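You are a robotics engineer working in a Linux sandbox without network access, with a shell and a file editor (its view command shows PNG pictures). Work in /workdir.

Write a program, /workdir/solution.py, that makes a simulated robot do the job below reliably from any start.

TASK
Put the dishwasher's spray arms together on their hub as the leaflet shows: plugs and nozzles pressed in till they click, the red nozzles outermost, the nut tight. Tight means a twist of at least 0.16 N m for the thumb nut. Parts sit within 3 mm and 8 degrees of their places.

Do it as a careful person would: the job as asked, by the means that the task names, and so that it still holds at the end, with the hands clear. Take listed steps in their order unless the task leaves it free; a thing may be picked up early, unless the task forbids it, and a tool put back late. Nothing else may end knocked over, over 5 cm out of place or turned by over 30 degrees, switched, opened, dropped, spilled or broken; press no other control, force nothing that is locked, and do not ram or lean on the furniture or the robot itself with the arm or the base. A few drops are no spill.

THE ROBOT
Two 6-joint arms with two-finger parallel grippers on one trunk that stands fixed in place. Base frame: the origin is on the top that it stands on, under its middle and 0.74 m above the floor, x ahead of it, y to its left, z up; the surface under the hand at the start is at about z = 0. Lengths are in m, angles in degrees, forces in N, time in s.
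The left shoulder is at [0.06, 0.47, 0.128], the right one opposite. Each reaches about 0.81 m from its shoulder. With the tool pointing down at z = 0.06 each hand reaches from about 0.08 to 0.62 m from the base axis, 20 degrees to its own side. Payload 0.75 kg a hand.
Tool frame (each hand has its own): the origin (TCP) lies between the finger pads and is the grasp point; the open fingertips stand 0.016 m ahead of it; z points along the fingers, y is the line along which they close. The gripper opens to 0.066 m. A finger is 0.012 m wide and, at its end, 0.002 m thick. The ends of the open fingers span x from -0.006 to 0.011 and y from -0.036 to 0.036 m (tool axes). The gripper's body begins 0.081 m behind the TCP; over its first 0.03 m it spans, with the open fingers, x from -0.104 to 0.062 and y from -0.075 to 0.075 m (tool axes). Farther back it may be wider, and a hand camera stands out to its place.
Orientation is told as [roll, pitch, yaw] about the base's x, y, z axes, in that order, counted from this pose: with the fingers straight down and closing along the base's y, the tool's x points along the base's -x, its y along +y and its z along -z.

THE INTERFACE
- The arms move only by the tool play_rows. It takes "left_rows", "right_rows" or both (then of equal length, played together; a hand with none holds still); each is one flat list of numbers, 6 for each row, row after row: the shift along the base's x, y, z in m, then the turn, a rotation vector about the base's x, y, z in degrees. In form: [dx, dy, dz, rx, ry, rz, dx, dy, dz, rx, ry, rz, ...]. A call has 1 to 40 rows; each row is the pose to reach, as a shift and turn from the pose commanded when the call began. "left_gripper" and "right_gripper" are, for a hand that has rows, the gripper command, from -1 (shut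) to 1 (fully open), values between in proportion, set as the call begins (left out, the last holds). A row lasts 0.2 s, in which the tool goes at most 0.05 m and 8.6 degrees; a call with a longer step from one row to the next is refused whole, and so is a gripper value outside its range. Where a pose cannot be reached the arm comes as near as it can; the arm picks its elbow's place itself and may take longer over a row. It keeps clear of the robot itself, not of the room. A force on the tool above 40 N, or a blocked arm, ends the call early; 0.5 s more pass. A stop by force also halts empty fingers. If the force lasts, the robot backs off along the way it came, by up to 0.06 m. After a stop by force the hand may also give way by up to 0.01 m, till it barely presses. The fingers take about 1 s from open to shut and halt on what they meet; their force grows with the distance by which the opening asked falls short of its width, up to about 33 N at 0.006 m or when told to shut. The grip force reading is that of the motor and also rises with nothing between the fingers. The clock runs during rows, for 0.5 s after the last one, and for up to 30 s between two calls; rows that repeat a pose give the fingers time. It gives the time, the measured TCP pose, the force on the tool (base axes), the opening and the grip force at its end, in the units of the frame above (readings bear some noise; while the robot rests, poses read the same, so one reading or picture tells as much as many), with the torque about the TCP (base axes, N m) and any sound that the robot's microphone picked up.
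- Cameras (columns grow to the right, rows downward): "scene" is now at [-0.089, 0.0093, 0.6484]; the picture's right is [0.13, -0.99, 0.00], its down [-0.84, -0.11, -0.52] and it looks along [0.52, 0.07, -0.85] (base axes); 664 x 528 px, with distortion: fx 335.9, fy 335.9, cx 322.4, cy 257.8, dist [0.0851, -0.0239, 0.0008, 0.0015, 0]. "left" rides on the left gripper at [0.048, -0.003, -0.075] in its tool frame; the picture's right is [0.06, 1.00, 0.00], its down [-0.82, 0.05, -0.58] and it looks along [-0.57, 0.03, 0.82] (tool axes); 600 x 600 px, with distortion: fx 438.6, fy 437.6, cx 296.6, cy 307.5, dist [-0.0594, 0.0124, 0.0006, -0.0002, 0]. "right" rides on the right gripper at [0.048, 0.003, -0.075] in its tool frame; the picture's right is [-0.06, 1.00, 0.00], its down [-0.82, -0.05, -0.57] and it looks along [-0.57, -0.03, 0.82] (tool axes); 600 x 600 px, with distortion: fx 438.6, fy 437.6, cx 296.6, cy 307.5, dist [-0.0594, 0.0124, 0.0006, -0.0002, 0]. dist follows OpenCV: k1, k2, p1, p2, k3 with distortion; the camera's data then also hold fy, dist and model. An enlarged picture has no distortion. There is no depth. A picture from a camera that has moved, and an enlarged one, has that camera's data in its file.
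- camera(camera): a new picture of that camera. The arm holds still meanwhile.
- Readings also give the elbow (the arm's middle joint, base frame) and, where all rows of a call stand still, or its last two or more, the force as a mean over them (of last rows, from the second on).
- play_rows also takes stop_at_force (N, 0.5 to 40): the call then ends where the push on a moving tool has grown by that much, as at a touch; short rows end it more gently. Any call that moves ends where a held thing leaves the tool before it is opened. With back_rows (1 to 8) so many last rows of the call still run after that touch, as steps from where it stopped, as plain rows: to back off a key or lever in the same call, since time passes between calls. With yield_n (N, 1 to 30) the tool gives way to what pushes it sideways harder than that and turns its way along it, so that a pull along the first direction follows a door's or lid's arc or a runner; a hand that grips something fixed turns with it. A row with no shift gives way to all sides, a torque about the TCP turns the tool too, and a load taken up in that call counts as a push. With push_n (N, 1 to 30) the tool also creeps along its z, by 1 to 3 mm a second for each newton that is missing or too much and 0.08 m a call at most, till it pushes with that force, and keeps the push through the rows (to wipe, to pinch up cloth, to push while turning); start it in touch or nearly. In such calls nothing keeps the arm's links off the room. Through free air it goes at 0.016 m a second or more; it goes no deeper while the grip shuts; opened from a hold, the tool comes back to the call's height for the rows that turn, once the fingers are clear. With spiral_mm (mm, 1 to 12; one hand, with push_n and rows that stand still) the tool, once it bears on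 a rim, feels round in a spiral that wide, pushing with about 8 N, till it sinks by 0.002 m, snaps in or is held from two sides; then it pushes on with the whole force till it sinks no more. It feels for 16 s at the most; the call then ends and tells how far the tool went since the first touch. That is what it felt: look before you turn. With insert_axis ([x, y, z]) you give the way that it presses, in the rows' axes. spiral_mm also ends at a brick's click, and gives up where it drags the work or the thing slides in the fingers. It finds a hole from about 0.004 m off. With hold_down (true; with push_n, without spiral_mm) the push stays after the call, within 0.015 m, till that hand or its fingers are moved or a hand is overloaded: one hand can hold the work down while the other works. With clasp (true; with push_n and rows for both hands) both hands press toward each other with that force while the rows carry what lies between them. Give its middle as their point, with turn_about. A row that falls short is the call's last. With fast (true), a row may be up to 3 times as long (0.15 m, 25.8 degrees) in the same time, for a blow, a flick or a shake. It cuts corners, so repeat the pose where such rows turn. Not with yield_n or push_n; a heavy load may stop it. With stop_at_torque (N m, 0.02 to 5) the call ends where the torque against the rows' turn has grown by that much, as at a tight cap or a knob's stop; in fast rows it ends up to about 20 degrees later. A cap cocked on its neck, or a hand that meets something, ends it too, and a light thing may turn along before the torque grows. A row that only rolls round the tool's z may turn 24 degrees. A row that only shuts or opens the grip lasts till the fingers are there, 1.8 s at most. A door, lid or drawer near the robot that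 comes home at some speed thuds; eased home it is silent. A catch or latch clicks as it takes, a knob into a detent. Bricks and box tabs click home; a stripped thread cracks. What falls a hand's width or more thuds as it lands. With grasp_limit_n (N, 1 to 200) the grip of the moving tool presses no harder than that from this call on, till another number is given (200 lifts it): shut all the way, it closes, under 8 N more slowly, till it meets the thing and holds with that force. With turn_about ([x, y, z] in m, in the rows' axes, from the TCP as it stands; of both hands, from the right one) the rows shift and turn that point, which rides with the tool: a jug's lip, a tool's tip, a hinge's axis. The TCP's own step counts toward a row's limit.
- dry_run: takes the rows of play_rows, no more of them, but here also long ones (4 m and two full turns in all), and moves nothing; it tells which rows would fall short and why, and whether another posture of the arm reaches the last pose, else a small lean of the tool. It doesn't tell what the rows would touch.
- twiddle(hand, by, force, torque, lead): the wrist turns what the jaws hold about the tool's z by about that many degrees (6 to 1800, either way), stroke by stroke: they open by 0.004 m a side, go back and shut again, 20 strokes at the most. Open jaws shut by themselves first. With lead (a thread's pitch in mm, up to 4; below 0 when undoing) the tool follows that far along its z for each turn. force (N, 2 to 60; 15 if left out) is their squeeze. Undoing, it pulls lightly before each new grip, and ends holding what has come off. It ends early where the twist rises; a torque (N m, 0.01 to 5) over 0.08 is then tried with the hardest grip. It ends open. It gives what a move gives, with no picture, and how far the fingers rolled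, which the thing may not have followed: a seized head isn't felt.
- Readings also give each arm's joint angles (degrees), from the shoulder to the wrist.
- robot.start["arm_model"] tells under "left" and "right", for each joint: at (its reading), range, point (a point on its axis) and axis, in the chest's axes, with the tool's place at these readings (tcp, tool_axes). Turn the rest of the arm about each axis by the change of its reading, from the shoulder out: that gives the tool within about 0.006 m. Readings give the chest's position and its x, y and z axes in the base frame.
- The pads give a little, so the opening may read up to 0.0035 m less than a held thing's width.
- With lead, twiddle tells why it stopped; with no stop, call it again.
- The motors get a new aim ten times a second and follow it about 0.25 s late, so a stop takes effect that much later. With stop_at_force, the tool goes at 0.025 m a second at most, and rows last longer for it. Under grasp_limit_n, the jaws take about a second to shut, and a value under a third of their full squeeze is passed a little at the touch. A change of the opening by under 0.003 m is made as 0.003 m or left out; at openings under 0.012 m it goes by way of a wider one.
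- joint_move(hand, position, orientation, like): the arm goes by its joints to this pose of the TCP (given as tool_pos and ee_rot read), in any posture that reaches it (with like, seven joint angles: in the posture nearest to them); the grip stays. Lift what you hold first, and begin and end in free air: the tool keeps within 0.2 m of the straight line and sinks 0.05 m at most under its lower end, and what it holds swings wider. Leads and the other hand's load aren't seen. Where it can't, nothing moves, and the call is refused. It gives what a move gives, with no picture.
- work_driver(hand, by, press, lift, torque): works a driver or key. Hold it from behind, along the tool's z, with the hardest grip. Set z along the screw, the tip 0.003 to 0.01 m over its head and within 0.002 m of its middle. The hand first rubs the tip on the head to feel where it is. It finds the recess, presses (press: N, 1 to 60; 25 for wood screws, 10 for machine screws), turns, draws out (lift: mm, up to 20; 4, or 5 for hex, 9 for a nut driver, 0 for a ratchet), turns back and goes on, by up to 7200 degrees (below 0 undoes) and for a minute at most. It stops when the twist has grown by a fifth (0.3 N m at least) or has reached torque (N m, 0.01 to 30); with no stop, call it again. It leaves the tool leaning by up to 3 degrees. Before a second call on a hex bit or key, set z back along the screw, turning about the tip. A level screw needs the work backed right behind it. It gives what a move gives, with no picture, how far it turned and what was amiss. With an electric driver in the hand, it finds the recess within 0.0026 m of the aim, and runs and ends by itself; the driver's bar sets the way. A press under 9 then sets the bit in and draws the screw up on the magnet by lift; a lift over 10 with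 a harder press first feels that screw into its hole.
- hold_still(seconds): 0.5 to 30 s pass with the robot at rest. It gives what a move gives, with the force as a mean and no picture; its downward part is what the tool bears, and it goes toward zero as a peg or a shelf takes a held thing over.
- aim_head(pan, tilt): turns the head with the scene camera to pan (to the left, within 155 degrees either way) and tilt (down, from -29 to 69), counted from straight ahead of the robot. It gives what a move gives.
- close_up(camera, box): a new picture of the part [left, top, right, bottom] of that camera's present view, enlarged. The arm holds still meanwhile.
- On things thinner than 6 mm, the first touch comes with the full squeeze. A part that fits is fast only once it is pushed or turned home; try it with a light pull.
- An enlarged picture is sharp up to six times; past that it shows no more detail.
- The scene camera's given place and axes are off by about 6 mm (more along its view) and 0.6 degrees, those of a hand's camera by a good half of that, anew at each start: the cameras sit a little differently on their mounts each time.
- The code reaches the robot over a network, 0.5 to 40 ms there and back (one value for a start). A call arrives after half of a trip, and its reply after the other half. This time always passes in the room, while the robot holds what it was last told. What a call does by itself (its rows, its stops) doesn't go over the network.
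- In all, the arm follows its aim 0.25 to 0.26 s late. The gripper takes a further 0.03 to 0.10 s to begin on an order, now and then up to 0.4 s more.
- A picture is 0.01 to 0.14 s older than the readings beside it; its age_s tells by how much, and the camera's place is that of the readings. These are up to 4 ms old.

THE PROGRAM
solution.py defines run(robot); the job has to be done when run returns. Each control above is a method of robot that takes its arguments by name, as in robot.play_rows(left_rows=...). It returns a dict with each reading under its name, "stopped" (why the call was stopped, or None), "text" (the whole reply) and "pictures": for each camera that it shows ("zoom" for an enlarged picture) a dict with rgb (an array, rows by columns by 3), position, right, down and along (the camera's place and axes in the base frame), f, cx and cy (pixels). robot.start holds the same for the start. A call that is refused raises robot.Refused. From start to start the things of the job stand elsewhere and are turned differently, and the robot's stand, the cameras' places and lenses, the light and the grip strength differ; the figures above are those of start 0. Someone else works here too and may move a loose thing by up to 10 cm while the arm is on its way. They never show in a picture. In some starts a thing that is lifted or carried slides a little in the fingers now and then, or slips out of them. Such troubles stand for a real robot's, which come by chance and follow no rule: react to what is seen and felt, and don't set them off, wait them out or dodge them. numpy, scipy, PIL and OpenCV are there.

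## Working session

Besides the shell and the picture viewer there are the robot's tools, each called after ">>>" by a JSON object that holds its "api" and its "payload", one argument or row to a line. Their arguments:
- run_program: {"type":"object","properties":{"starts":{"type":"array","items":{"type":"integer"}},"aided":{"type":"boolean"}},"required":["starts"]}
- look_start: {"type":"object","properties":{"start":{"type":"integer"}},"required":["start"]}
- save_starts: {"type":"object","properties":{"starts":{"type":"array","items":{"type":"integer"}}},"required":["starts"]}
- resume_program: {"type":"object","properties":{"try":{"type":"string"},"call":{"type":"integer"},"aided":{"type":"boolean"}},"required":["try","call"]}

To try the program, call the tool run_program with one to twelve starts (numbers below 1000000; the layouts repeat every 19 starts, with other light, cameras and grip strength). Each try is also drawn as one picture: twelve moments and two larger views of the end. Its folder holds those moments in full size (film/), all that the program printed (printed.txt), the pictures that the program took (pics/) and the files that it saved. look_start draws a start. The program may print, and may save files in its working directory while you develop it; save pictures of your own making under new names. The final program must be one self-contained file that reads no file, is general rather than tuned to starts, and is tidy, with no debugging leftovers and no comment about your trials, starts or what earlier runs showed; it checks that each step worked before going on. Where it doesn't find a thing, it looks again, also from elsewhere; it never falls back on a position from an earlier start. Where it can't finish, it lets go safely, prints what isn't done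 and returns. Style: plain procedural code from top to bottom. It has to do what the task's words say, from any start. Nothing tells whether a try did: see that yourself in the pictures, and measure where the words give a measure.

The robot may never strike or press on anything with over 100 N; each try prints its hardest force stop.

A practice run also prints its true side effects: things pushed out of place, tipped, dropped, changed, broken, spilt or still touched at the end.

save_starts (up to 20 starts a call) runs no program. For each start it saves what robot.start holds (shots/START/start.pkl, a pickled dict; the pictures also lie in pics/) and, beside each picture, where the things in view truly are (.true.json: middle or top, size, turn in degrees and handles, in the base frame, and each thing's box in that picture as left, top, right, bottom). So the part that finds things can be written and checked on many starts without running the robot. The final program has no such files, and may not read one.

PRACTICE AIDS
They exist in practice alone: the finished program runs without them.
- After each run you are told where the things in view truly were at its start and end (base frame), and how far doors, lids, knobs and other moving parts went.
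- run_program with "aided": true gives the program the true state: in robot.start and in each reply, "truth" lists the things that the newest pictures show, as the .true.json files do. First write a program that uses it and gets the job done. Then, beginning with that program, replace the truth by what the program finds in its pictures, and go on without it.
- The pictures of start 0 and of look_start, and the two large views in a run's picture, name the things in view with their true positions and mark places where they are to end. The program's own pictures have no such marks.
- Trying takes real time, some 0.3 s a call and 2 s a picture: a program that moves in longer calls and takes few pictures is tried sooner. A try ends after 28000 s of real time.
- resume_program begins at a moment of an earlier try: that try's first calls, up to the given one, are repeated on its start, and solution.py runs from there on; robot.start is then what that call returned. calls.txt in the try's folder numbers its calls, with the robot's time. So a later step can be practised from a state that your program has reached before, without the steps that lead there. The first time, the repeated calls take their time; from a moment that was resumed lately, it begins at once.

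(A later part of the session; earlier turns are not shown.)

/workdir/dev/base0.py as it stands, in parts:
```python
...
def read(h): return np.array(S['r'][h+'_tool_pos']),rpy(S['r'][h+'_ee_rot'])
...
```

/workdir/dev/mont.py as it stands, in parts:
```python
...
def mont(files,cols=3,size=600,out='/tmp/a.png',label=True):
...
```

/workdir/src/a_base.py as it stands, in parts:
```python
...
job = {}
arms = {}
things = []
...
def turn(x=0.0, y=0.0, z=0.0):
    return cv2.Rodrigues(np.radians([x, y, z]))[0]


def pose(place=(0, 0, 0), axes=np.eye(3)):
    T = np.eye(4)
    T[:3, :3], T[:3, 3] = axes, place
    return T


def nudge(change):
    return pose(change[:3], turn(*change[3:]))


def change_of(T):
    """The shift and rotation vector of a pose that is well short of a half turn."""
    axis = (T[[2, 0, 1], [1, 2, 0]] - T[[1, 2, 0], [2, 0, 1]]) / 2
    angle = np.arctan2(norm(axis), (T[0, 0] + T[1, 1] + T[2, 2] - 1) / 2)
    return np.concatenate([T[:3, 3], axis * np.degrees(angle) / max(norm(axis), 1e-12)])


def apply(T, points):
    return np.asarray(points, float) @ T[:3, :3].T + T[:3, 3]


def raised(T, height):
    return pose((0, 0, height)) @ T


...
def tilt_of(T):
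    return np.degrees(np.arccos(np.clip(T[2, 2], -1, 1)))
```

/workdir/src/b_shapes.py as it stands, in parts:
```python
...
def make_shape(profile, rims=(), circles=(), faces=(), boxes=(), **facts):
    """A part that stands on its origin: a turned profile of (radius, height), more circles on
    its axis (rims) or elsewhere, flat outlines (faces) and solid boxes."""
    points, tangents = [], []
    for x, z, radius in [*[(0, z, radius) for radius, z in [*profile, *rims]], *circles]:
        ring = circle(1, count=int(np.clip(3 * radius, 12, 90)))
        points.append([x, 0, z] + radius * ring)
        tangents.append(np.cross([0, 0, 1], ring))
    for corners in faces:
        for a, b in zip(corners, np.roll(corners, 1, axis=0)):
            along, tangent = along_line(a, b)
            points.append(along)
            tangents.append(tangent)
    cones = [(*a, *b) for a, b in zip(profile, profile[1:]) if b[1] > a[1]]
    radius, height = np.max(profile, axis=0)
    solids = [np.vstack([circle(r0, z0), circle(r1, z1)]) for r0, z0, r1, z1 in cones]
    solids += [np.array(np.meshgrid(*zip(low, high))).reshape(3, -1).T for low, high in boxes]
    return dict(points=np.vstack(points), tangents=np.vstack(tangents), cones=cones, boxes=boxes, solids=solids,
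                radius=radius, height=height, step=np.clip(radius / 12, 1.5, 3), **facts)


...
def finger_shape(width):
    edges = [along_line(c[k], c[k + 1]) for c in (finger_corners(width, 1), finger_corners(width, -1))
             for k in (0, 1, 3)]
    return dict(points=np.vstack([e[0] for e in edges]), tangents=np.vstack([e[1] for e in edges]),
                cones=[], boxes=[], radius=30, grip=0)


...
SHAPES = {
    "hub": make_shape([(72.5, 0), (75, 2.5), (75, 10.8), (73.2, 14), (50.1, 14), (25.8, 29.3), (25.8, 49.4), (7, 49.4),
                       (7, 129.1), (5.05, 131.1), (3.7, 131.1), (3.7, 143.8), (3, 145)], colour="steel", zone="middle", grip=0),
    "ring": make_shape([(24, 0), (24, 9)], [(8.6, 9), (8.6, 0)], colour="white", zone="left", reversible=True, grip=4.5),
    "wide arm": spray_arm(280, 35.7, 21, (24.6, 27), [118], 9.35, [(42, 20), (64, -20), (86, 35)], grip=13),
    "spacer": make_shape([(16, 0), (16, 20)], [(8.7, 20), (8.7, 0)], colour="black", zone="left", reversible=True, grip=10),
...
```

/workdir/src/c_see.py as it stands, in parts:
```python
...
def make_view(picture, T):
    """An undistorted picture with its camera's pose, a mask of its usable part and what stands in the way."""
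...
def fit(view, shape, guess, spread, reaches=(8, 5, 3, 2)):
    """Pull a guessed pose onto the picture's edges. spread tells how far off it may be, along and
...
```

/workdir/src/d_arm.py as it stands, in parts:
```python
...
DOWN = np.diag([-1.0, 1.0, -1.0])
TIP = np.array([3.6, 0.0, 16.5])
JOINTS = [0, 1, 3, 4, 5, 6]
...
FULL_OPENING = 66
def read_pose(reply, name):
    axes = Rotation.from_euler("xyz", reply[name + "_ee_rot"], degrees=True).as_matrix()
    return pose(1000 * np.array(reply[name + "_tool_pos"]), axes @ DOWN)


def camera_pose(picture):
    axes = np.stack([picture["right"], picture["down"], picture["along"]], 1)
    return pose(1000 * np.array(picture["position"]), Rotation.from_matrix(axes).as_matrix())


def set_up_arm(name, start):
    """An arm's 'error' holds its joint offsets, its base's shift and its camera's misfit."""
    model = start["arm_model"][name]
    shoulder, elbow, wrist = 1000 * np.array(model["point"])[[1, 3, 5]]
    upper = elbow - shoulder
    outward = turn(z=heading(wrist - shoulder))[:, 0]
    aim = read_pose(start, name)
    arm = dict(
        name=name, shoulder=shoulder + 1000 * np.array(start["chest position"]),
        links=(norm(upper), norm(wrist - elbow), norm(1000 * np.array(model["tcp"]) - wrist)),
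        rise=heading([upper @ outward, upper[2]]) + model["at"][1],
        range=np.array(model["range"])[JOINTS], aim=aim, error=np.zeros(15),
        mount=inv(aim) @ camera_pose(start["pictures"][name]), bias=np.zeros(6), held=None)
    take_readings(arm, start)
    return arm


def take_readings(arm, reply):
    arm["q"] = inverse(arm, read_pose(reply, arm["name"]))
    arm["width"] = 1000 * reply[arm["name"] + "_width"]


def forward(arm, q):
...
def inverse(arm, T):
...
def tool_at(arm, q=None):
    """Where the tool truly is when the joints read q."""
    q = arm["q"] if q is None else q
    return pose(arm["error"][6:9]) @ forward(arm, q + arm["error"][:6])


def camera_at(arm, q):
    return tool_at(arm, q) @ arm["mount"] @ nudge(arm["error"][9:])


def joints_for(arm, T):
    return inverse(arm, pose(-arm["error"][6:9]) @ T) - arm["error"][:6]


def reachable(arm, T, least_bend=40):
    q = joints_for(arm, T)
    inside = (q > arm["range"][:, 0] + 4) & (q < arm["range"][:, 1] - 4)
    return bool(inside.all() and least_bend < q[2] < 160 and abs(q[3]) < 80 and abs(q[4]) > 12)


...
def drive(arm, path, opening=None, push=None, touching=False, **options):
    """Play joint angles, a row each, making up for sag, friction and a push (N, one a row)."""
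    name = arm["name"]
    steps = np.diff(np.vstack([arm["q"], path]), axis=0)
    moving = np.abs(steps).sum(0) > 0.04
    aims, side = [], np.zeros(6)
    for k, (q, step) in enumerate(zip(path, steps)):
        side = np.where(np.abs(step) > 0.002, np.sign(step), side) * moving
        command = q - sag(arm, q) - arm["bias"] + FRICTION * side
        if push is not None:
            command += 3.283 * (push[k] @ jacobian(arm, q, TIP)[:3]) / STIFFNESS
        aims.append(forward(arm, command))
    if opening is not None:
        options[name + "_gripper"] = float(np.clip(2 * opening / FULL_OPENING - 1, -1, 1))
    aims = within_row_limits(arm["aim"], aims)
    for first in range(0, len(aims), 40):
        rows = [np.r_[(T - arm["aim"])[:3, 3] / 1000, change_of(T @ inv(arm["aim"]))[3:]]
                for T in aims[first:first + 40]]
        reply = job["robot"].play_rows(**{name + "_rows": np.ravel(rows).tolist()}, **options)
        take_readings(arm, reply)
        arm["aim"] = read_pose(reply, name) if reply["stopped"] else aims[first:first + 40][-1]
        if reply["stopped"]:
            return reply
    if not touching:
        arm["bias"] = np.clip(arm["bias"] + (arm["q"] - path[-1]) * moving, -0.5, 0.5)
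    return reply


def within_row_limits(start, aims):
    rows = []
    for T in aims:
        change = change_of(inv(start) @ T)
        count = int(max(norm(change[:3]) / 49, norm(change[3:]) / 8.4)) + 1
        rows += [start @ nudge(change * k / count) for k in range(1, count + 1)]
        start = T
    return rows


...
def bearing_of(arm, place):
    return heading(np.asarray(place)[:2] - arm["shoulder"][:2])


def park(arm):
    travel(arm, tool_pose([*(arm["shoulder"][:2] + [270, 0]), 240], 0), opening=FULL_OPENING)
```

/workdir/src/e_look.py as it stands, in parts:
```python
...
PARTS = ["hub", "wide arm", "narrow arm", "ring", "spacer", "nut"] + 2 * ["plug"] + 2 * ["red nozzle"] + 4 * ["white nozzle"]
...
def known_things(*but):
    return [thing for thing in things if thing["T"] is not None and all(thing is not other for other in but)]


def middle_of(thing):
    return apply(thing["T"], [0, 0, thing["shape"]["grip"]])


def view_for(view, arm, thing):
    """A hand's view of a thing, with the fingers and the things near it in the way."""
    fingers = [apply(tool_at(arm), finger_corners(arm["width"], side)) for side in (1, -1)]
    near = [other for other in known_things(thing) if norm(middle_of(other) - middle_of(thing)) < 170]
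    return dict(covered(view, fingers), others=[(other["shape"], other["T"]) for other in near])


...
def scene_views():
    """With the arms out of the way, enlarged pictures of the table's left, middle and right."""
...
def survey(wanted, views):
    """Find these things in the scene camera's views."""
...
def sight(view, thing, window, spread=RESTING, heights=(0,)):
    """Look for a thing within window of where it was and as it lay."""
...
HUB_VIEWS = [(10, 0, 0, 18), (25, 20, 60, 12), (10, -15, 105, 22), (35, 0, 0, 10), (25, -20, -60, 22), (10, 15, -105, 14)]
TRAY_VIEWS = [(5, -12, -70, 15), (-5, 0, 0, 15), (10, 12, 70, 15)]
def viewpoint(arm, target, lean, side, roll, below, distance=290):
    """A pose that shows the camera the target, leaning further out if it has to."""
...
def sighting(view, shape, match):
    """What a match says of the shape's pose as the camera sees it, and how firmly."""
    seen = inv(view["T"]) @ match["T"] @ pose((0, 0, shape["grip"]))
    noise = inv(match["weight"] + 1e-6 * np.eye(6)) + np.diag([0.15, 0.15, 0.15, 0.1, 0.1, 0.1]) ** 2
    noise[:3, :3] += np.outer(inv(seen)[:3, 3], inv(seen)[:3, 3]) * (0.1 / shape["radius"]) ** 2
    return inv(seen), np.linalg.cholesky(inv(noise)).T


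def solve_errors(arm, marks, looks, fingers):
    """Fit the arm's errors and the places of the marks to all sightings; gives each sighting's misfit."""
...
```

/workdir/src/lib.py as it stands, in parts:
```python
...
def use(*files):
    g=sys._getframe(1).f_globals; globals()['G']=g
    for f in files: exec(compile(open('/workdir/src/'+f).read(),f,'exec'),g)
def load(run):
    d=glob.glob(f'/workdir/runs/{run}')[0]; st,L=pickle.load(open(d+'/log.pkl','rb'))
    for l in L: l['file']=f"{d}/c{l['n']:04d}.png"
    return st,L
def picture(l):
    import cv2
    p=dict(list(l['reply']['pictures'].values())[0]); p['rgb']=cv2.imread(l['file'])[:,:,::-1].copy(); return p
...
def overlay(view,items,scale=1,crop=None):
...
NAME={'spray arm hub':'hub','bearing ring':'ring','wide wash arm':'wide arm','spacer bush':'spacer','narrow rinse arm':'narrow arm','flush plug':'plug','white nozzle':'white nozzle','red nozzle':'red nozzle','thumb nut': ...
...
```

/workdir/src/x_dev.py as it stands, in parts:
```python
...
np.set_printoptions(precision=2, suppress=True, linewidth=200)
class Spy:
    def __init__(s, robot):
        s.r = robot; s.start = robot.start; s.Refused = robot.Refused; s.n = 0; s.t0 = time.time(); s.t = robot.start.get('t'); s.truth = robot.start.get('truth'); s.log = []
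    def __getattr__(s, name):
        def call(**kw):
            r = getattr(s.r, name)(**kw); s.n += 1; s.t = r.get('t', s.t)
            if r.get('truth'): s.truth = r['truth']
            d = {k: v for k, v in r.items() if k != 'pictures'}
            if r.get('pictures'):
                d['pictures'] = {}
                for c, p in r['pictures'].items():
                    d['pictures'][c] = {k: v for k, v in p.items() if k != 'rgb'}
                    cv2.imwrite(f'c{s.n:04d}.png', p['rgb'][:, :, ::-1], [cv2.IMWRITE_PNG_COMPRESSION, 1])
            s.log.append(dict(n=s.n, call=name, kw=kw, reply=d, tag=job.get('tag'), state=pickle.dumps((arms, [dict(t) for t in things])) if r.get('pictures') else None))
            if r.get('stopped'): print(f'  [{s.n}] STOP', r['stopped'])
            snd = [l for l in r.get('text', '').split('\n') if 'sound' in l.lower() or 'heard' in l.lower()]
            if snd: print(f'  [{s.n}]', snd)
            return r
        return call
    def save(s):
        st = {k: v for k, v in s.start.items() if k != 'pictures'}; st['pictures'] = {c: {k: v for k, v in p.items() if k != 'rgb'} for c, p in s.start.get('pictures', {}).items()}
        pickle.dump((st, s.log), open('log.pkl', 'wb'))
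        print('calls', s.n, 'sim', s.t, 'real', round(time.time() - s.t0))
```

```bash
cd /workdir/src; cat >> e_look.py <<'E'


def calibrate(arm):
    """Look at the fingers, the hub and the arm's own tray from several sides and fit the arm's errors to that."""
    marks = [thing for thing in known_things() if thing["shape"]["zone"] in ("middle", arm["name"])]
    for mark in marks:
        mark["first"] = mark["T"]
    looks, fingers = [], []
    for number, angles in enumerate(HUB_VIEWS + TRAY_VIEWS):
        wanted = [0] if number < len(HUB_VIEWS) else range(1, len(marks))
        target = np.mean([middle_of(marks[k]) for k in wanted], axis=0) + [0, 0, 20]
        travel(arm, viewpoint(arm, target, *angles), opening=FULL_OPENING if number < len(HUB_VIEWS) else 40)
        view, shape = photo(arm), finger_shape(arm["width"])
        match = fit(view, shape, tool_at(arm), [3, 3, 3, 0.4, 0.4, 0.4], (24, 16, 12, 8, 5, 3, 2))
        if match["share"] > 0.6:
            fingers.append(sighting(view, shape, match))
        looks.append((arm["q"], []))
        for k in wanted:
            window, heights = (50, range(-32, 33, 8)) if number < 2 else (20, (-8, 0, 8))
            match = sight(view_for(view, arm, marks[k]), marks[k], window, [10, 10, 10, 3, 3, 3], heights)
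            if match["share"] > 0.55 and match["count"] > 40:
                looks[-1][1].append((k, *sighting(view, marks[k]["shape"], match)))
            elif k == 0:
                return False
        misfits = solve_errors(arm, marks, looks, fingers)
    agreed = misfits < 6
    at_hub = agreed[len(fingers):][:len(HUB_VIEWS)]
    for mark in marks:
        mark["doubt"] = 1
    job["misfits"] = misfits
    return len(fingers) > 2 and at_hub.sum() >= len(HUB_VIEWS) - 1 and agreed.sum() > len(fingers) + len(HUB_VIEWS) + 3
E
cat > t6.py <<'E'
from lib import *
import time
use('a_base.py','b_shapes.py','c_see.py','d_arm.py','e_look.py'); np.set_printoptions(precision=2,suppress=True,linewidth=180)
ims=[]
for run in sys.argv[1:]:
  st,L=load(run); things[:]=[dict(t,shape=SHAPES[t['kind']]) for t in pickle.load(open(f'/tmp/things_{run}.pkl','rb'))]; things[0]['T'][2,3]=0
  for name in('left','right'):
    ls=[l for l in L if l['state'] and l['call']=='camera' and l['kw']['camera']==name]; it=iter(ls); arm=pickle.loads(ls[0]['state'])[0][name]; t0=time.time()
    def travel(arm,*a,**k):
        global cur; cur=next(it); s=pickle.loads(cur['state'])[0][name]; arm['q']=s['q']; arm['width']=s['width']
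    def photo(arm):
        global lastview; lastview=make_view(picture(cur),camera_at(arm,arm['q'])); return lastview
    ok=calibrate(arm); print(run,name,ok,round(time.time()-t0,1),'err',arm['error']); print('   ',job.get('misfits',np.zeros(1)).round(1))
    v=photo(arm); ims.append(overlay(v,[(finger_shape(arm['width']),tool_at(arm))]+[(t['shape'],t['T']) for t in things if t['shape']['zone']==name],2))
  out=[]
  for t in things:
    c=apply(t['T'],[0,0,t['shape']['height']/2]); tr=min((x for x in L[3]['reply']['truth'] if NAME.get(x['name'])==t['kind']),key=lambda x:norm(np.array(x['centre'])*1000-c))
    out.append(str((c-np.array(tr['centre'])*1000)[:2].round(1)))
  print(' '.join(out))
mont(ims[:2],2,900)
E
python3 t5.py 010_start0 010_start8 010_start12 010_start14 >/dev/null; python3 t6.py 010_start0 010_start8 010_start12 010_start14
```

```text
010_start0 left True 2.8 err [ -0.06  -0.23   0.01   0.93  -1.01   2.41 -12.62   4.94   0.42   3.09  -2.37   6.87  -0.05   0.35   0.12]
    [18.4  2.2  2.   2.2  2.   2.2  2.   2.5  2.1  4.5  5.   3.7  2.9  3.4  4.8  3.4  1.5  4.1  3.1  8.   8.3  3.1  5.1  3.4  4.2]
010_start0 right True 4.7 err [ -0.24  -0.27   0.1   -1.42  -2.01   1.42 -11.08  -2.22  -0.29   2.36  -1.06   4.21   0.3   -0.05   0.27]
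    [1.3 1.2 1.3 1.  1.4 1.3 1.2 1.7 1.5 1.7 3.8 2.  2.  2.2 1.8 7.  5.5 6.8 1.6 1.9 0.8 1.1 2.7 3.  3.6 1.5 1.2 1.6 5.5 4.5 2.1 1.  2.5 2. ]
[-10.2   3.1] [-9.5  2.5] [-8.9  1.8] [-7.9  1.4] [-7.7  2.7] [-6.5  3.4] [-6.7  3.9] [-8.1  3.1] [-6.7  2.7] [-7.6  9.6] [-8.1  2.2] [-6.   1.1] [-7.5  0.5] [-5.4  2.1]
010_start8 left False 3.7 err [ 0.55  1.07 -0.53 -2.45 -0.14 -0.53 -8.54  3.27 10.67  2.32 -5.83  4.63  0.31 -1.62  1.35]
    [ 2.6  2.6  2.4  2.6  2.6  2.9  2.9  7.8  2.3  8.1 11.1 14.5 16.3  6.2 10.5  4.2  2.6  2.4  4.1  6.7 17.6  2.7  8.2  5.8  5.4 10.8]
010_start8 right True 4.7 err [-0.36 -0.44  0.7   1.27 -0.14 -3.78 -1.84 -2.58  0.94 -0.43 -2.31 -2.93  0.1  -0.18  0.2 ]
    [1.5 1.3 1.6 1.6 1.4 1.4 1.5 2.  1.5 2.3 3.1 5.9 3.1 2.2 3.6 8.1 8.9 6.9 1.4 3.2 2.1 0.9 0.8 3.4 5.7 3.2 3.4 1.7 1.5 0.5 5.2 4.7 1.9 1.9 2.8 1.9]
[-3.3 -3.3] [-3.   0.3] [-4.1  0.3] [-4.8  1.1] [-5.1 -0.5] [-4.2 -4.2] [-4.2 -4.5] [-4.2 -4.3] [-3.9 -4. ] [-3.1 -2.7] [-3.7 -3.9] [-3.7 -3.6] [-3.9 -4. ] [-3.9 -3.9]
010_start12 left False 4.0 err [ 0.55  0.17  0.82  0.53 -1.7   1.08 -7.28 -1.12 13.92 -2.81 -1.24  5.23  0.62  1.85 -1.42]
    [ 4.1  4.   4.2  3.9  3.9  4.2  4.2 10.3  3.9  8.1  5.4  7.6 18.3  6.8 15.8 12.2 10.3  6.1  5.3  7.3 13.5  5.2  8.6  5.1  5.2]
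010_start12 right True 5.8 err [ -0.16   0.07  -0.27   0.36   0.3    1.08  -7.33 -14.35  -0.15  -5.11   0.45   7.19   0.07  -0.24  -0.04]
    [1.3 1.7 1.4 1.1 1.2 1.8 1.3 3.2 3.9 4.1 1.3 2.1 3.9 2.6 6.9 6.1 1.8 2.4 1.4 1.5 1.5 2.1 5.4 4.  1.9 1.4 2.  5.2 4.5 2.5 1.9 1.8 2.7 1.6]
[ -6.6 -13.1] [ -3.8 -11.1] [ -2.7 -10.4] [-2.  -8.7] [-1.6 -9. ] [ -7.4 -13.8] [ -6.4 -14.3] [ -6.5 -14. ] [ -6.3 -14.4] [ -6.  -13.8] [ -6.  -14.5] [ -6.2 -14.3] [ -6.6 -14.5] [ -6.  -14.3]
010_start14 left False 0.6 err [-0.8  -1.22  0.05  1.48  0.38  0.57 -0.6   4.44  0.43  0.66 -4.33  4.34  0.13 -0.49  0.4 ]
    [1.3 1.7 1.4 1.1 1.2 1.8 1.3 3.2 3.9 4.1 1.3 2.1 3.9 2.6 6.9 6.1 1.8 2.4 1.4 1.5 1.5 2.1 5.4 4.  1.9 1.4 2.  5.2 4.5 2.5 1.9 1.8 2.7 1.6]
010_start14 right False 0.2 err [0. 0. 0. 0. 0. 0. 0. 0. 0. 0. 0. 0. 0. 0. 0.]
    [1.3 1.7 1.4 1.1 1.2 1.8 1.3 3.2 3.9 4.1 1.3 2.1 3.9 2.6 6.9 6.1 1.8 2.4 1.4 1.5 1.5 2.1 5.4 4.  1.9 1.4 2.  5.2 4.5 2.5 1.9 1.8 2.7 1.6]
[5.4 5.1] [ 2.6 12.3] [1.9 9.9] [3.  9.5] [ 2.3 12. ] [ 5.8 12.4] [ 4.3 10.9] [ 5.8 11.7] [ 6.6 10.2] [ 6.7 11.1] [ 6.6 10.9] [ 5.1 10.9] [5.4 9.4] [ 5.4 10.2]
```

```bash
cd /workdir/src; cat > t7.py <<'E'
from lib import *
import time
use('a_base.py','b_shapes.py','c_see.py','d_arm.py','e_look.py'); np.set_printoptions(precision=2,suppress=True,linewidth=180)
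ims=[]; run,name=sys.argv[1:3]
st,L=load(run); things[:]=[dict(t,shape=SHAPES[t['kind']]) for t in pickle.load(open(f'/tmp/things_{run}.pkl','rb'))]
ls=[l for l in L if l['state'] and l['call']=='camera' and l['kw']['camera']==name]; it=iter(ls); arm=pickle.loads(ls[0]['state'])[0][name]
print('mount',arm['mount'][:3,3],arm['mount'][:3,2])
def travel(arm,*a,**k):
    global cur; cur=next(it); s=pickle.loads(cur['state'])[0][name]; arm['q']=s['q']; arm['width']=s['width']
    p=picture(cur); print(cur['n'],arm['q'].round(1),'age',p.get('age_s'),'pic vs reading',change_of(inv(forward(arm,arm['q'])@arm['mount'])@camera_pose(p)))
def photo(arm): return make_view(picture(cur),camera_at(arm,arm['q']))
_s=solve_errors
def solve_errors(*a):
    global A; A=a; return _s(*a)
calibrate(arm); _,marks,looks,fingers=A; print(arm['error'])
for b,f in fingers: print('F',change_of(b@inv(arm['mount']@nudge(arm['error'][9:]))))
for q,ss in looks:
    for k,b,f in ss:
        E=inv(camera_at(arm,q))@marks[k]['T']@pose((0,0,marks[k]['shape']['grip'])); S=inv(b); d=E[:3,3]-S[:3,3]; ray=S[:3,3]/norm(S[:3,3])
        print(marks[k]['kind'],'lateral',(d-ray*(d@ray))[:2],'depth',round(d@ray,2),'turn',change_of(b@E)[3:],'norm',norm(f@change_of(b@E)).round(1))
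it=iter(ls)
for i in range(9):
    cur=next(it); s=pickle.loads(cur['state'])[0][name]; arm['q']=s['q']; arm['width']=s['width']
    if i in(0,3,7): ims.append(overlay(photo(arm),[(finger_shape(arm['width']),tool_at(arm))]+[(t['shape'],t['T']) for t in marks],2))
mont(ims,3,660)
E
python3 t7.py 010_start12 left
```

```text
mount [ 49.41  -2.7  -74.41] [-0.57  0.03  0.82]
9 [52.3 20.3 60.9  0.8 88.6 -0.4] age 0.038 pic vs reading [-1.06 -0.18  0.16 -0.09  0.03 -0.05]
12 [ 71.5  10.7  86.5 -28.5  65.5  81.5] age 0.041 pic vs reading [-0.04  0.5  -0.46 -0.01 -0.   -0.09]
14 [ 47.6  26.4  49.4  15.1  89.3 104.1] age 0.039 pic vs reading [ 0.97  0.72  0.65  0.08  0.03 -0.01]
16 [ 51.6  -1.1 103.8   3.1  42.6  -3.4] age 0.054 pic vs reading [-1.11  0.53 -0.19 -0.04  0.04 -0.03]
18 [ 29.9  13.   88.9  29.9  65.9 -88.4] age 0.046 pic vs reading [-1.87  0.85  0.98 -0.05  0.09  0.02]
20 [  63.2   27.2   48.   -16.5   93.1 -100. ] age 0.034 pic vs reading [-0.92  1.87  1.36 -0.04  0.08  0.07]
22 [  7.2  -8.9 100.5  12.7  89.  -91.2] age 0.035 pic vs reading [-1.46  0.95  0.56 -0.02  0.03  0.02]
24 [27.8 -3.9 93.6  0.9 94.  -1.1] age 0.055 pic vs reading [-0.62  0.01  0.34 -0.02  0.06 -0.03]
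27 [ 53.4 -16.8 110.5 -16.1  81.3  94.9] age 0.056 pic vs reading [ 0.82  0.75  0.5   0.09 -0.05 -0.05]
[ 0.55  0.17  0.82  0.53 -1.7   1.08 -7.28 -1.12 13.92 -2.81 -1.24  5.23  0.62  1.85 -1.42]
F [-0.31 -0.    0.4  -0.29 -0.39  0.03]
F [-0.31 -0.03  0.38 -0.37 -0.27 -0.05]
F [-0.3  -0.05  0.42 -0.39 -0.3  -0.09]
F [-0.32 -0.04  0.42 -0.34 -0.31 -0.03]
F [-0.32 -0.04  0.41 -0.32 -0.32 -0.02]
F [-0.31  0.02  0.49 -0.39 -0.28 -0.02]
F [-0.33 -0.04  0.48 -0.34 -0.35 -0.04]
F [-1.02  1.11  1.75 -0.51 -0.11 -0.45]
F [-0.33 -0.01  0.45 -0.32 -0.3   0.  ]
hub lateral [0.02 0.28] depth -3.39 turn [-0.22  0.39 -2.89] norm 8.1
hub lateral [ 0.48 -0.08] depth -0.87 turn [ 0.46 -0.13  1.18] norm 5.4
hub lateral [-0.67  0.43] depth -1.6 turn [ 0.49 -0.3  -0.89] norm 7.6
hub lateral [ 0.7  -2.76] depth 0.49 turn [ 0.29  0.32 -0.99] norm 18.3
hub lateral [-0.13  0.5 ] depth -0.76 turn [-0.23  0.63 -0.94] norm 6.8
hub lateral [ 0.27 -0.04] depth -4.65 turn [ 1.07  0.92 -1.1 ] norm 15.8
wide arm lateral [ 0.96 -0.19] depth -1.27 turn [-0.23  1.29 -0.75] norm 12.2
narrow arm lateral [ 0.32 -0.07] depth -2.27 turn [ 0.13  1.38 -0.82] norm 10.3
ring lateral [-0.78 -0.06] depth -7.34 turn [0.34 0.97 0.8 ] norm 6.1
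spacer lateral [-0.34 -0.19] depth -14.07 turn [ 0.1   0.69 -0.02] norm 5.3
wide arm lateral [-0.42  0.03] depth -3.02 turn [-2.92  0.91  0.04] norm 7.3
narrow arm lateral [ 0.84 -0.03] depth -4.8 turn [ 5.47  0.96 -0.08] norm 13.5
ring lateral [0.   0.42] depth -5.94 turn [0.03 0.81 0.38] norm 5.2
wide arm lateral [ 0.63 -0.95] depth -2.79 turn [-0.47 -0.2   0.25] norm 8.6
narrow arm lateral [-0.02 -0.59] depth -1.35 turn [-0.09 -0.34  0.2 ] norm 5.1
spacer lateral [-0.31  0.16] depth -6.75 turn [ 0.61  1.85 -0.5 ] norm 5.2
```

View /tmp/a.png

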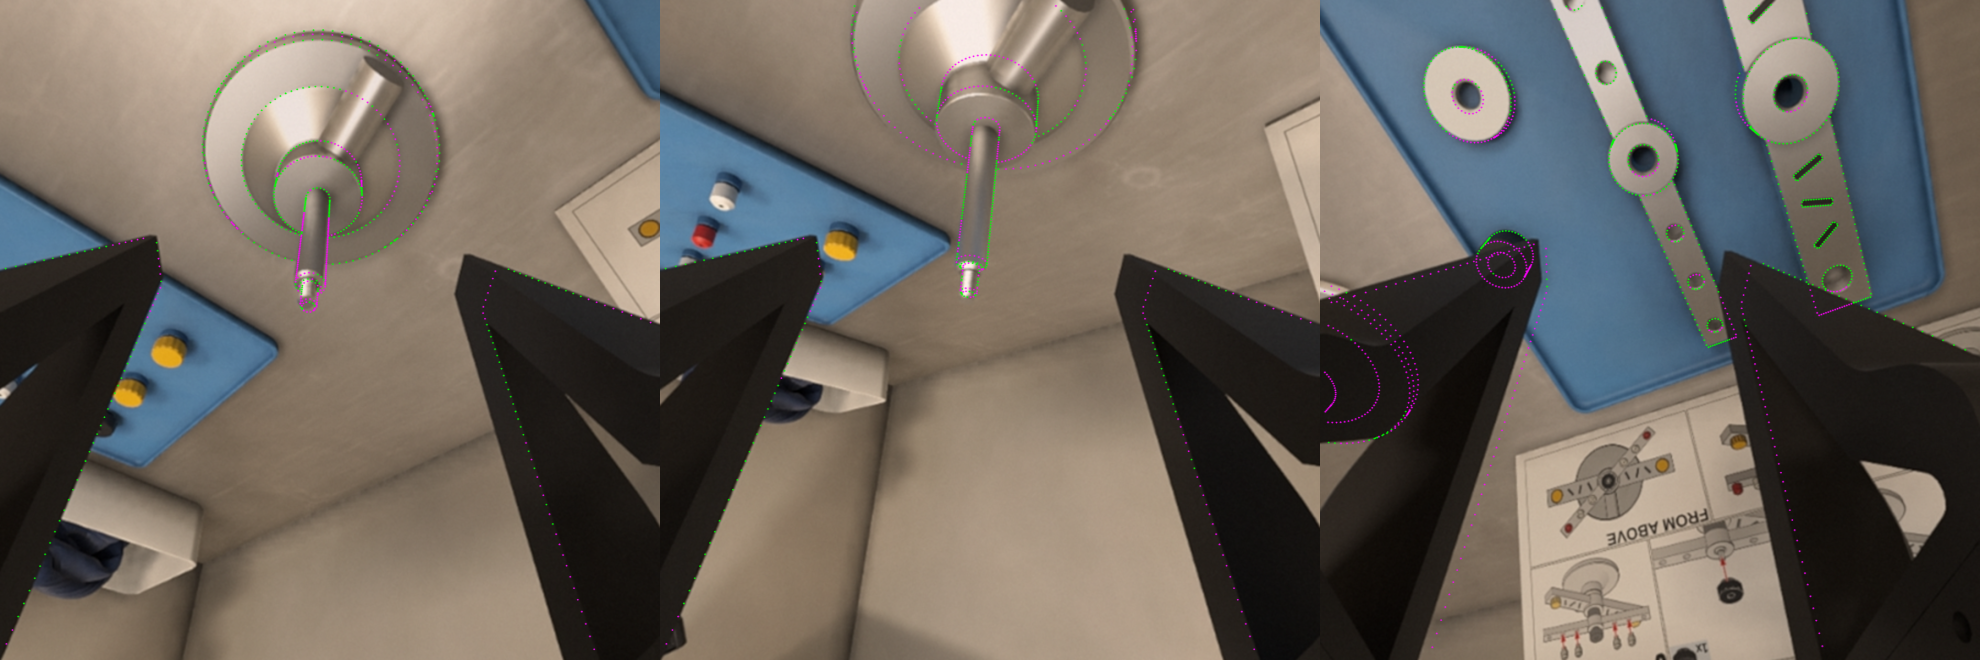

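```bash
cd /workdir/src; python3 - <<'E'
s=open('e_look.py').read()
s=s.replace('''def solve_errors(''','''def sight_fingers(view, arm):
    """Match the fingers, first to the outline of what is black and then to the picture itself."""
    shape, spread = finger_shape(arm["width"]), [4, 4, 4, 0.3, 0.3, 0.3]
    black = np.dstack([cv2.GaussianBlur(200 * (view["rgb"].max(2) < 70).astype(np.float32), (0, 0), 1)] * 3)
    rough = fit(dict(view, soft=black), shape, tool_at(arm), spread, (40, 30, 20, 12, 8, 5, 3))
    match = fit(view, shape, rough["T"], spread, (2, 2))
    return [sighting(view, shape, match)] if match["share"] > 0.8 else []


def solve_errors(''')
s=s.replace('''        view, shape = photo(arm), finger_shape(arm["width"])
        match = fit(view, shape, tool_at(arm), [3, 3, 3, 0.4, 0.4, 0.4], (24, 16, 12, 8, 5, 3, 2))
        if match["share"] > 0.6:
            fingers.append(sighting(view, shape, match))
''','''        view = photo(arm)
        fingers += sight_fingers(view, arm)
''')
open('e_look.py','w').write(s)
E
python3 t7.py 010_start12 left | tail -n +11; python3 t6.py 010_start0 010_start8 010_start12
```

```text
[ 0.53 -0.01 -0.15  0.4   0.05  2.23 -2.85 -5.38  0.77  2.91  1.76 -5.11  0.34  0.31 -0.31]
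F [-0.    0.03  0.01 -0.22 -0.03 -0.05]
F [-0.01  0.02  0.02 -0.18  0.01 -0.03]
F [-0.01  0.01  0.07 -0.18 -0.04 -0.06]
F [ 0.01  0.03 -0.02 -0.2   0.03 -0.03]
F [ 0.02  0.05 -0.07 -0.18  0.01 -0.01]
F [-0.04  0.08  0.16 -0.16 -0.04  0.02]
F [ 0.01  0.05  0.   -0.17 -0.03 -0.01]
F [-0.06  0.06  0.12 -0.22  0.03 -0.07]
F [-0.    0.06  0.01 -0.18  0.02  0.  ]
hub lateral [-0.04  0.38] depth -1.06 turn [-0.23 -0.03 -2.48] norm 3.4
hub lateral [ 0.13 -0.  ] depth 0.07 turn [ 0.21  0.45 -1.59] norm 3.5
hub lateral [-0.03 -0.1 ] depth 1.14 turn [ 0.02  0.39 -1.37] norm 4.0
hub lateral [ 0.23 -0.19] depth -0.12 turn [ 0.12  0.15 -0.48] norm 2.1
hub lateral [-0.24 -0.  ] depth -0.25 turn [-0.19  0.04 -0.29] norm 2.2
hub lateral [0.   0.27] depth -1.63 turn [-0.08  0.21 -0.68] norm 4.1
wide arm lateral [ 0.16 -0.21] depth 1.14 turn [-0.16  0.27 -0.1 ] norm 2.9
narrow arm lateral [0.01 0.02] depth 0.51 turn [ 0.2   0.35 -0.13] norm 2.5
ring lateral [-0.19  0.  ] depth -2.71 turn [ 0.49 -0.05  0.01] norm 1.7
spacer lateral [-0.18 -0.09] depth -11.21 turn [ 0.23 -0.29 -0.28] norm 4.0
wide arm lateral [-0.45  0.07] depth 0.1 turn [-2.7   0.44  0.19] norm 6.1
narrow arm lateral [ 0.71 -0.32] depth -1.18 turn [5.92 0.37 0.06] norm 14.0
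ring lateral [0.05 0.12] depth -1.04 turn [ 0.28  0.36 -0.  ] norm 1.3
wide arm lateral [-0.12 -0.36] depth 1.53 turn [-0.94  0.19  0.01] norm 4.3
narrow arm lateral [-0.19 -0.08] depth 1.65 turn [-0.55  0.06 -0.  ] norm 1.8
spacer lateral [-0.15  0.03] depth -5.04 turn [ 0.14  2.21 -0.31] norm 4.5
010_start0 left True 3.4 err [ -0.06  -0.23   0.01   0.93  -1.01   2.41 -12.63   4.94   0.45   3.16  -2.41   6.89  -0.06   0.33   0.13]
    [2.  2.  2.  2.1 1.9 2.1 2.  2.5 2.  4.5 5.1 3.8 3.  3.4 4.7 3.4 1.5 4.1 3.1 7.9 8.3 3.1 5.2 3.5 4.2]
010_start0 right True 5.0 err [ -0.24  -0.27   0.1   -1.42  -2.01   1.42 -11.09  -2.23  -0.28   2.36  -1.06   4.21   0.3   -0.05   0.27]
    [1.4 1.2 1.3 1.  1.5 1.4 1.2 1.7 1.5 1.7 3.8 2.  2.  2.2 1.8 7.  5.6 6.8 1.6 1.9 0.8 1.1 2.7 2.7 3.6 1.5 1.2 1.6 5.5 4.5 2.1 1.  2.5 2. ]
[-10.2   3.1] [-9.4  2.5] [-8.9  1.8] [-7.9  1.5] [-7.7  2.7] [-6.5  3.4] [-6.7  3.9] [-8.1  3.1] [-6.7  2.7] [-7.6  9.6] [-8.1  2.2] [-6.   1.1] [-7.5  0.5] [-5.4  2.1]
010_start8 left True 3.6 err [ 0.82  0.25 -0.11 -2.59  0.7  -1.72 -3.   -1.18  0.9  -3.52 -3.81 -3.86 -0.04  0.1   0.17]
    [ 0.8  1.1  1.2  0.8  0.6  0.8  1.1  1.5  0.8  3.2  4.9  3.8  1.3  3.9  3.6  3.3  2.6  2.1  3.6  7.2 16.2  1.8  5.2  4.4  3.4  5.1]
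010_start8 right True 4.8 err [-0.7  -0.43  0.69  1.27 -0.14 -3.78 -1.28 -1.95  0.97 -0.43 -2.31 -2.93  0.1  -0.18  0.2 ]
    [1.6 1.3 1.6 1.7 1.4 1.4 1.5 2.  1.5 2.3 3.1 5.9 3.1 2.2 3.6 8.  8.9 6.8 1.4 3.3 2.  0.8 0.9 3.4 5.8 3.3 3.4 1.7 1.5 0.5 5.1 4.6 1.9 1.8 2.8 1.9]
[-4.8 -0.7] [-4.7  0.9] [-5.   0.5] [-5.3  0.8] [-5.1  0.6] [-3.7 -1.4] [-4.6 -1.7] [-4.1 -1.5] [-3.8 -1.7] [-2.4 -0.9] [-4.1 -2.1] [-3.7 -1.9] [-4.3 -1.7] [-3.4 -1.7]
010_start12 left True 3.5 err [ 0.53 -0.01 -0.15  0.4   0.05  2.23 -2.85 -5.38  0.77  2.91  1.76 -5.11  0.34  0.31 -0.31]
    [ 2.   1.6  1.7  1.8  1.7  1.7  1.6  2.   1.6  3.4  3.5  4.   2.1  2.2  4.1  2.9  2.5  1.7  4.   6.1 14.   1.3  4.3  1.8  4.5]
010_start12 right True 5.6 err [ -0.29   0.07  -0.26   0.36   0.29   1.08  -6.28 -11.88  -0.09  -5.1    0.44   7.21   0.07  -0.24  -0.04]
    [1.  1.4 1.3 1.8 1.3 1.1 1.2 1.9 1.3 3.3 3.9 4.  1.3 2.1 4.  2.6 6.9 6.1 1.9 2.2 1.4 1.6 1.5 2.  5.3 4.  1.9 1.5 2.  5.  4.4 2.5 2.  1.9 2.6 1.6]
[-6.6 -9.9] [-3.  -9.8] [ -3.2 -10.1] [-4.2 -8.8] [-3.6 -9.9] [ -6.6 -10.5] [ -5.9 -11. ] [ -5.9 -10.7] [ -5.6 -11.3] [ -5.2 -11.1] [ -5.5 -11.6] [ -5.6 -11.5] [ -5.8 -11.4] [ -5.6 -11.3]
```

```bash
cd /workdir/src; python3 - <<'E'
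s=open('d_arm.py').read()
s=s.replace('''def take_readings(arm, reply):
    arm["q"] = inverse(arm, read_pose(reply, arm["name"]))
    arm["width"] = 1000 * reply[arm["name"] + "_width"]
''','''def take_readings(reply):
    for name, arm in arms.items():
        arm["q"] = inverse(arm, read_pose(reply, name))
        arm["width"] = 1000 * reply[name + "_width"]
    return reply
''')
s=s.replace('''    aim = read_pose(start, name)
    arm = dict(
''','''    return dict(
''').replace('''[JOINTS], aim=aim, error=np.zeros(15),
        mount=inv(aim) @ camera_pose(start["pictures"][name]), bias=np.zeros(6), held=None)
    take_readings(arm, start)
    return arm
''','''[JOINTS], error=np.zeros(15), bias=np.zeros(6), held=None,
        mount=inv(read_pose(start, name)) @ camera_pose(start["pictures"][name]))
''')
s=s.replace('''        reply = job["robot"].play_rows(**{name + "_rows": np.ravel(rows).tolist()}, **options)
        take_readings(arm, reply)
''','''        reply = take_readings(job["robot"].play_rows(**{name + "_rows": np.ravel(rows).tolist()}, **options))
''')
s=s.replace('''def within_row_limits(''','''def take_command(arm):
    """Rows count from the commanded pose, which is not read out: a short move by the joints sets it."""
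    q = joints_for(arm, raised(tool_at(arm), 10))
    arm["aim"] = forward(arm, q)
    angles = Rotation.from_matrix(arm["aim"][:3, :3] @ DOWN).as_euler("xyz", degrees=True)
    take_readings(job["robot"].joint_move(hand=arm["name"], position=(arm["aim"][:3, 3] / 1000).tolist(),
                                          orientation=angles.tolist(), like=np.insert(q, 2, 0).tolist()))


def within_row_limits(''')
open('d_arm.py','w').write(s)
s=open('x_dev.py').read()
s=s.replace("pickle.dumps((arms, [dict(t) for t in things]))","dump_state()")
s=s.replace("class Spy:","""def dump_state():
    idx = lambda t: None if t is None else [k for k, o in enumerate(things) if o is t][0]
    return pickle.dumps(({n: dict(a, held=idx(a['held'])) for n, a in arms.items()}, [{k: v for k, v in t.items() if k != 'shape'} for t in things], {k: v for k, v in job.items() if k != 'robot'}))
def load_state(b):
    A, T, J = pickle.loads(b); things[:] = [dict(t, shape=SHAPES[t['kind']]) for t in T]; job.update(J)
    arms.update({n: dict(a, held=None if a['held'] is None else things[a['held']]) for n, a in A.items()})
class Spy:""")
open('x_dev.py','w').write(s)
E
cat > x_collect2.py <<'E'
def run(robot):
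    robot = job['robot'] = Spy(robot)
    try:
        for n in ('left', 'right'): arms[n] = set_up_arm(n, robot.start)
        take_readings(robot.start)
        for a in arms.values(): take_command(a)
        robot.aim_head(pan=0, tilt=56); job['tag'] = 'scene'
        things[:] = [dict(kind=k, shape=SHAPES[k], T=None) for k in PARTS]
        for a in arms.values():
            for attempt in range(2):
                if attempt or a['name'] == 'left':
                    job['tag'] = 'scene'; whole, views = scene_views(); survey(things, views)
                job['tag'] = 'cal'; ok = calibrate(a); print(a['name'], ok, a['error'], job.get('misfits', np.zeros(1)).round(0))
                if ok: break
            seen = set()
            for i, t in enumerate(things):
                key = (t['kind'], tilt_of(t['T']) > 45)
                if t['shape']['zone'] not in ('middle', a['name']) or key in seen: continue
                seen.add(key)
                for lean, roll, dist in ((0, 0, 150), (32, 0, 175), (10, 80, 170)):
                    top = apply(t['T'], [0, 0, t['shape']['grip']]) + [0, 0, 110 * (t['kind'] == 'hub')]
                    for extra in range(0, 50, 5):
                        axes = turn(z=bearing_of(a, top)) @ turn(y=-lean - extra) @ turn(z=roll) @ DOWN
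                        T = pose(top - axes @ (a['mount'][:3, 3] + dist * turn(y=-22)[:, 2]), axes)
                        T = raised(T, max(0, (165 if t['kind'] == 'hub' else 70) - apply(T, TIP)[2]))
                        if reachable(a, T, 42): break
                    else: continue
                    travel(a, T, height=185 if t['kind'] == 'hub' or lean == 0 and len(seen) == 2 else 110, opening=66)
                    print(t['kind'], lean + extra, 'miss', apply(tool_at(a), TIP) - apply(T, TIP), 'q', a['q'] - joints_for(a, T))
                    job['tag'] = i; robot.camera(camera=a['name'])
            park(a)
    finally:
        robot.save()
E
./mk.sh a_base.py b_shapes.py c_see.py d_arm.py e_look.py x_dev.py x_collect2.py
```

```text
(no output)
```

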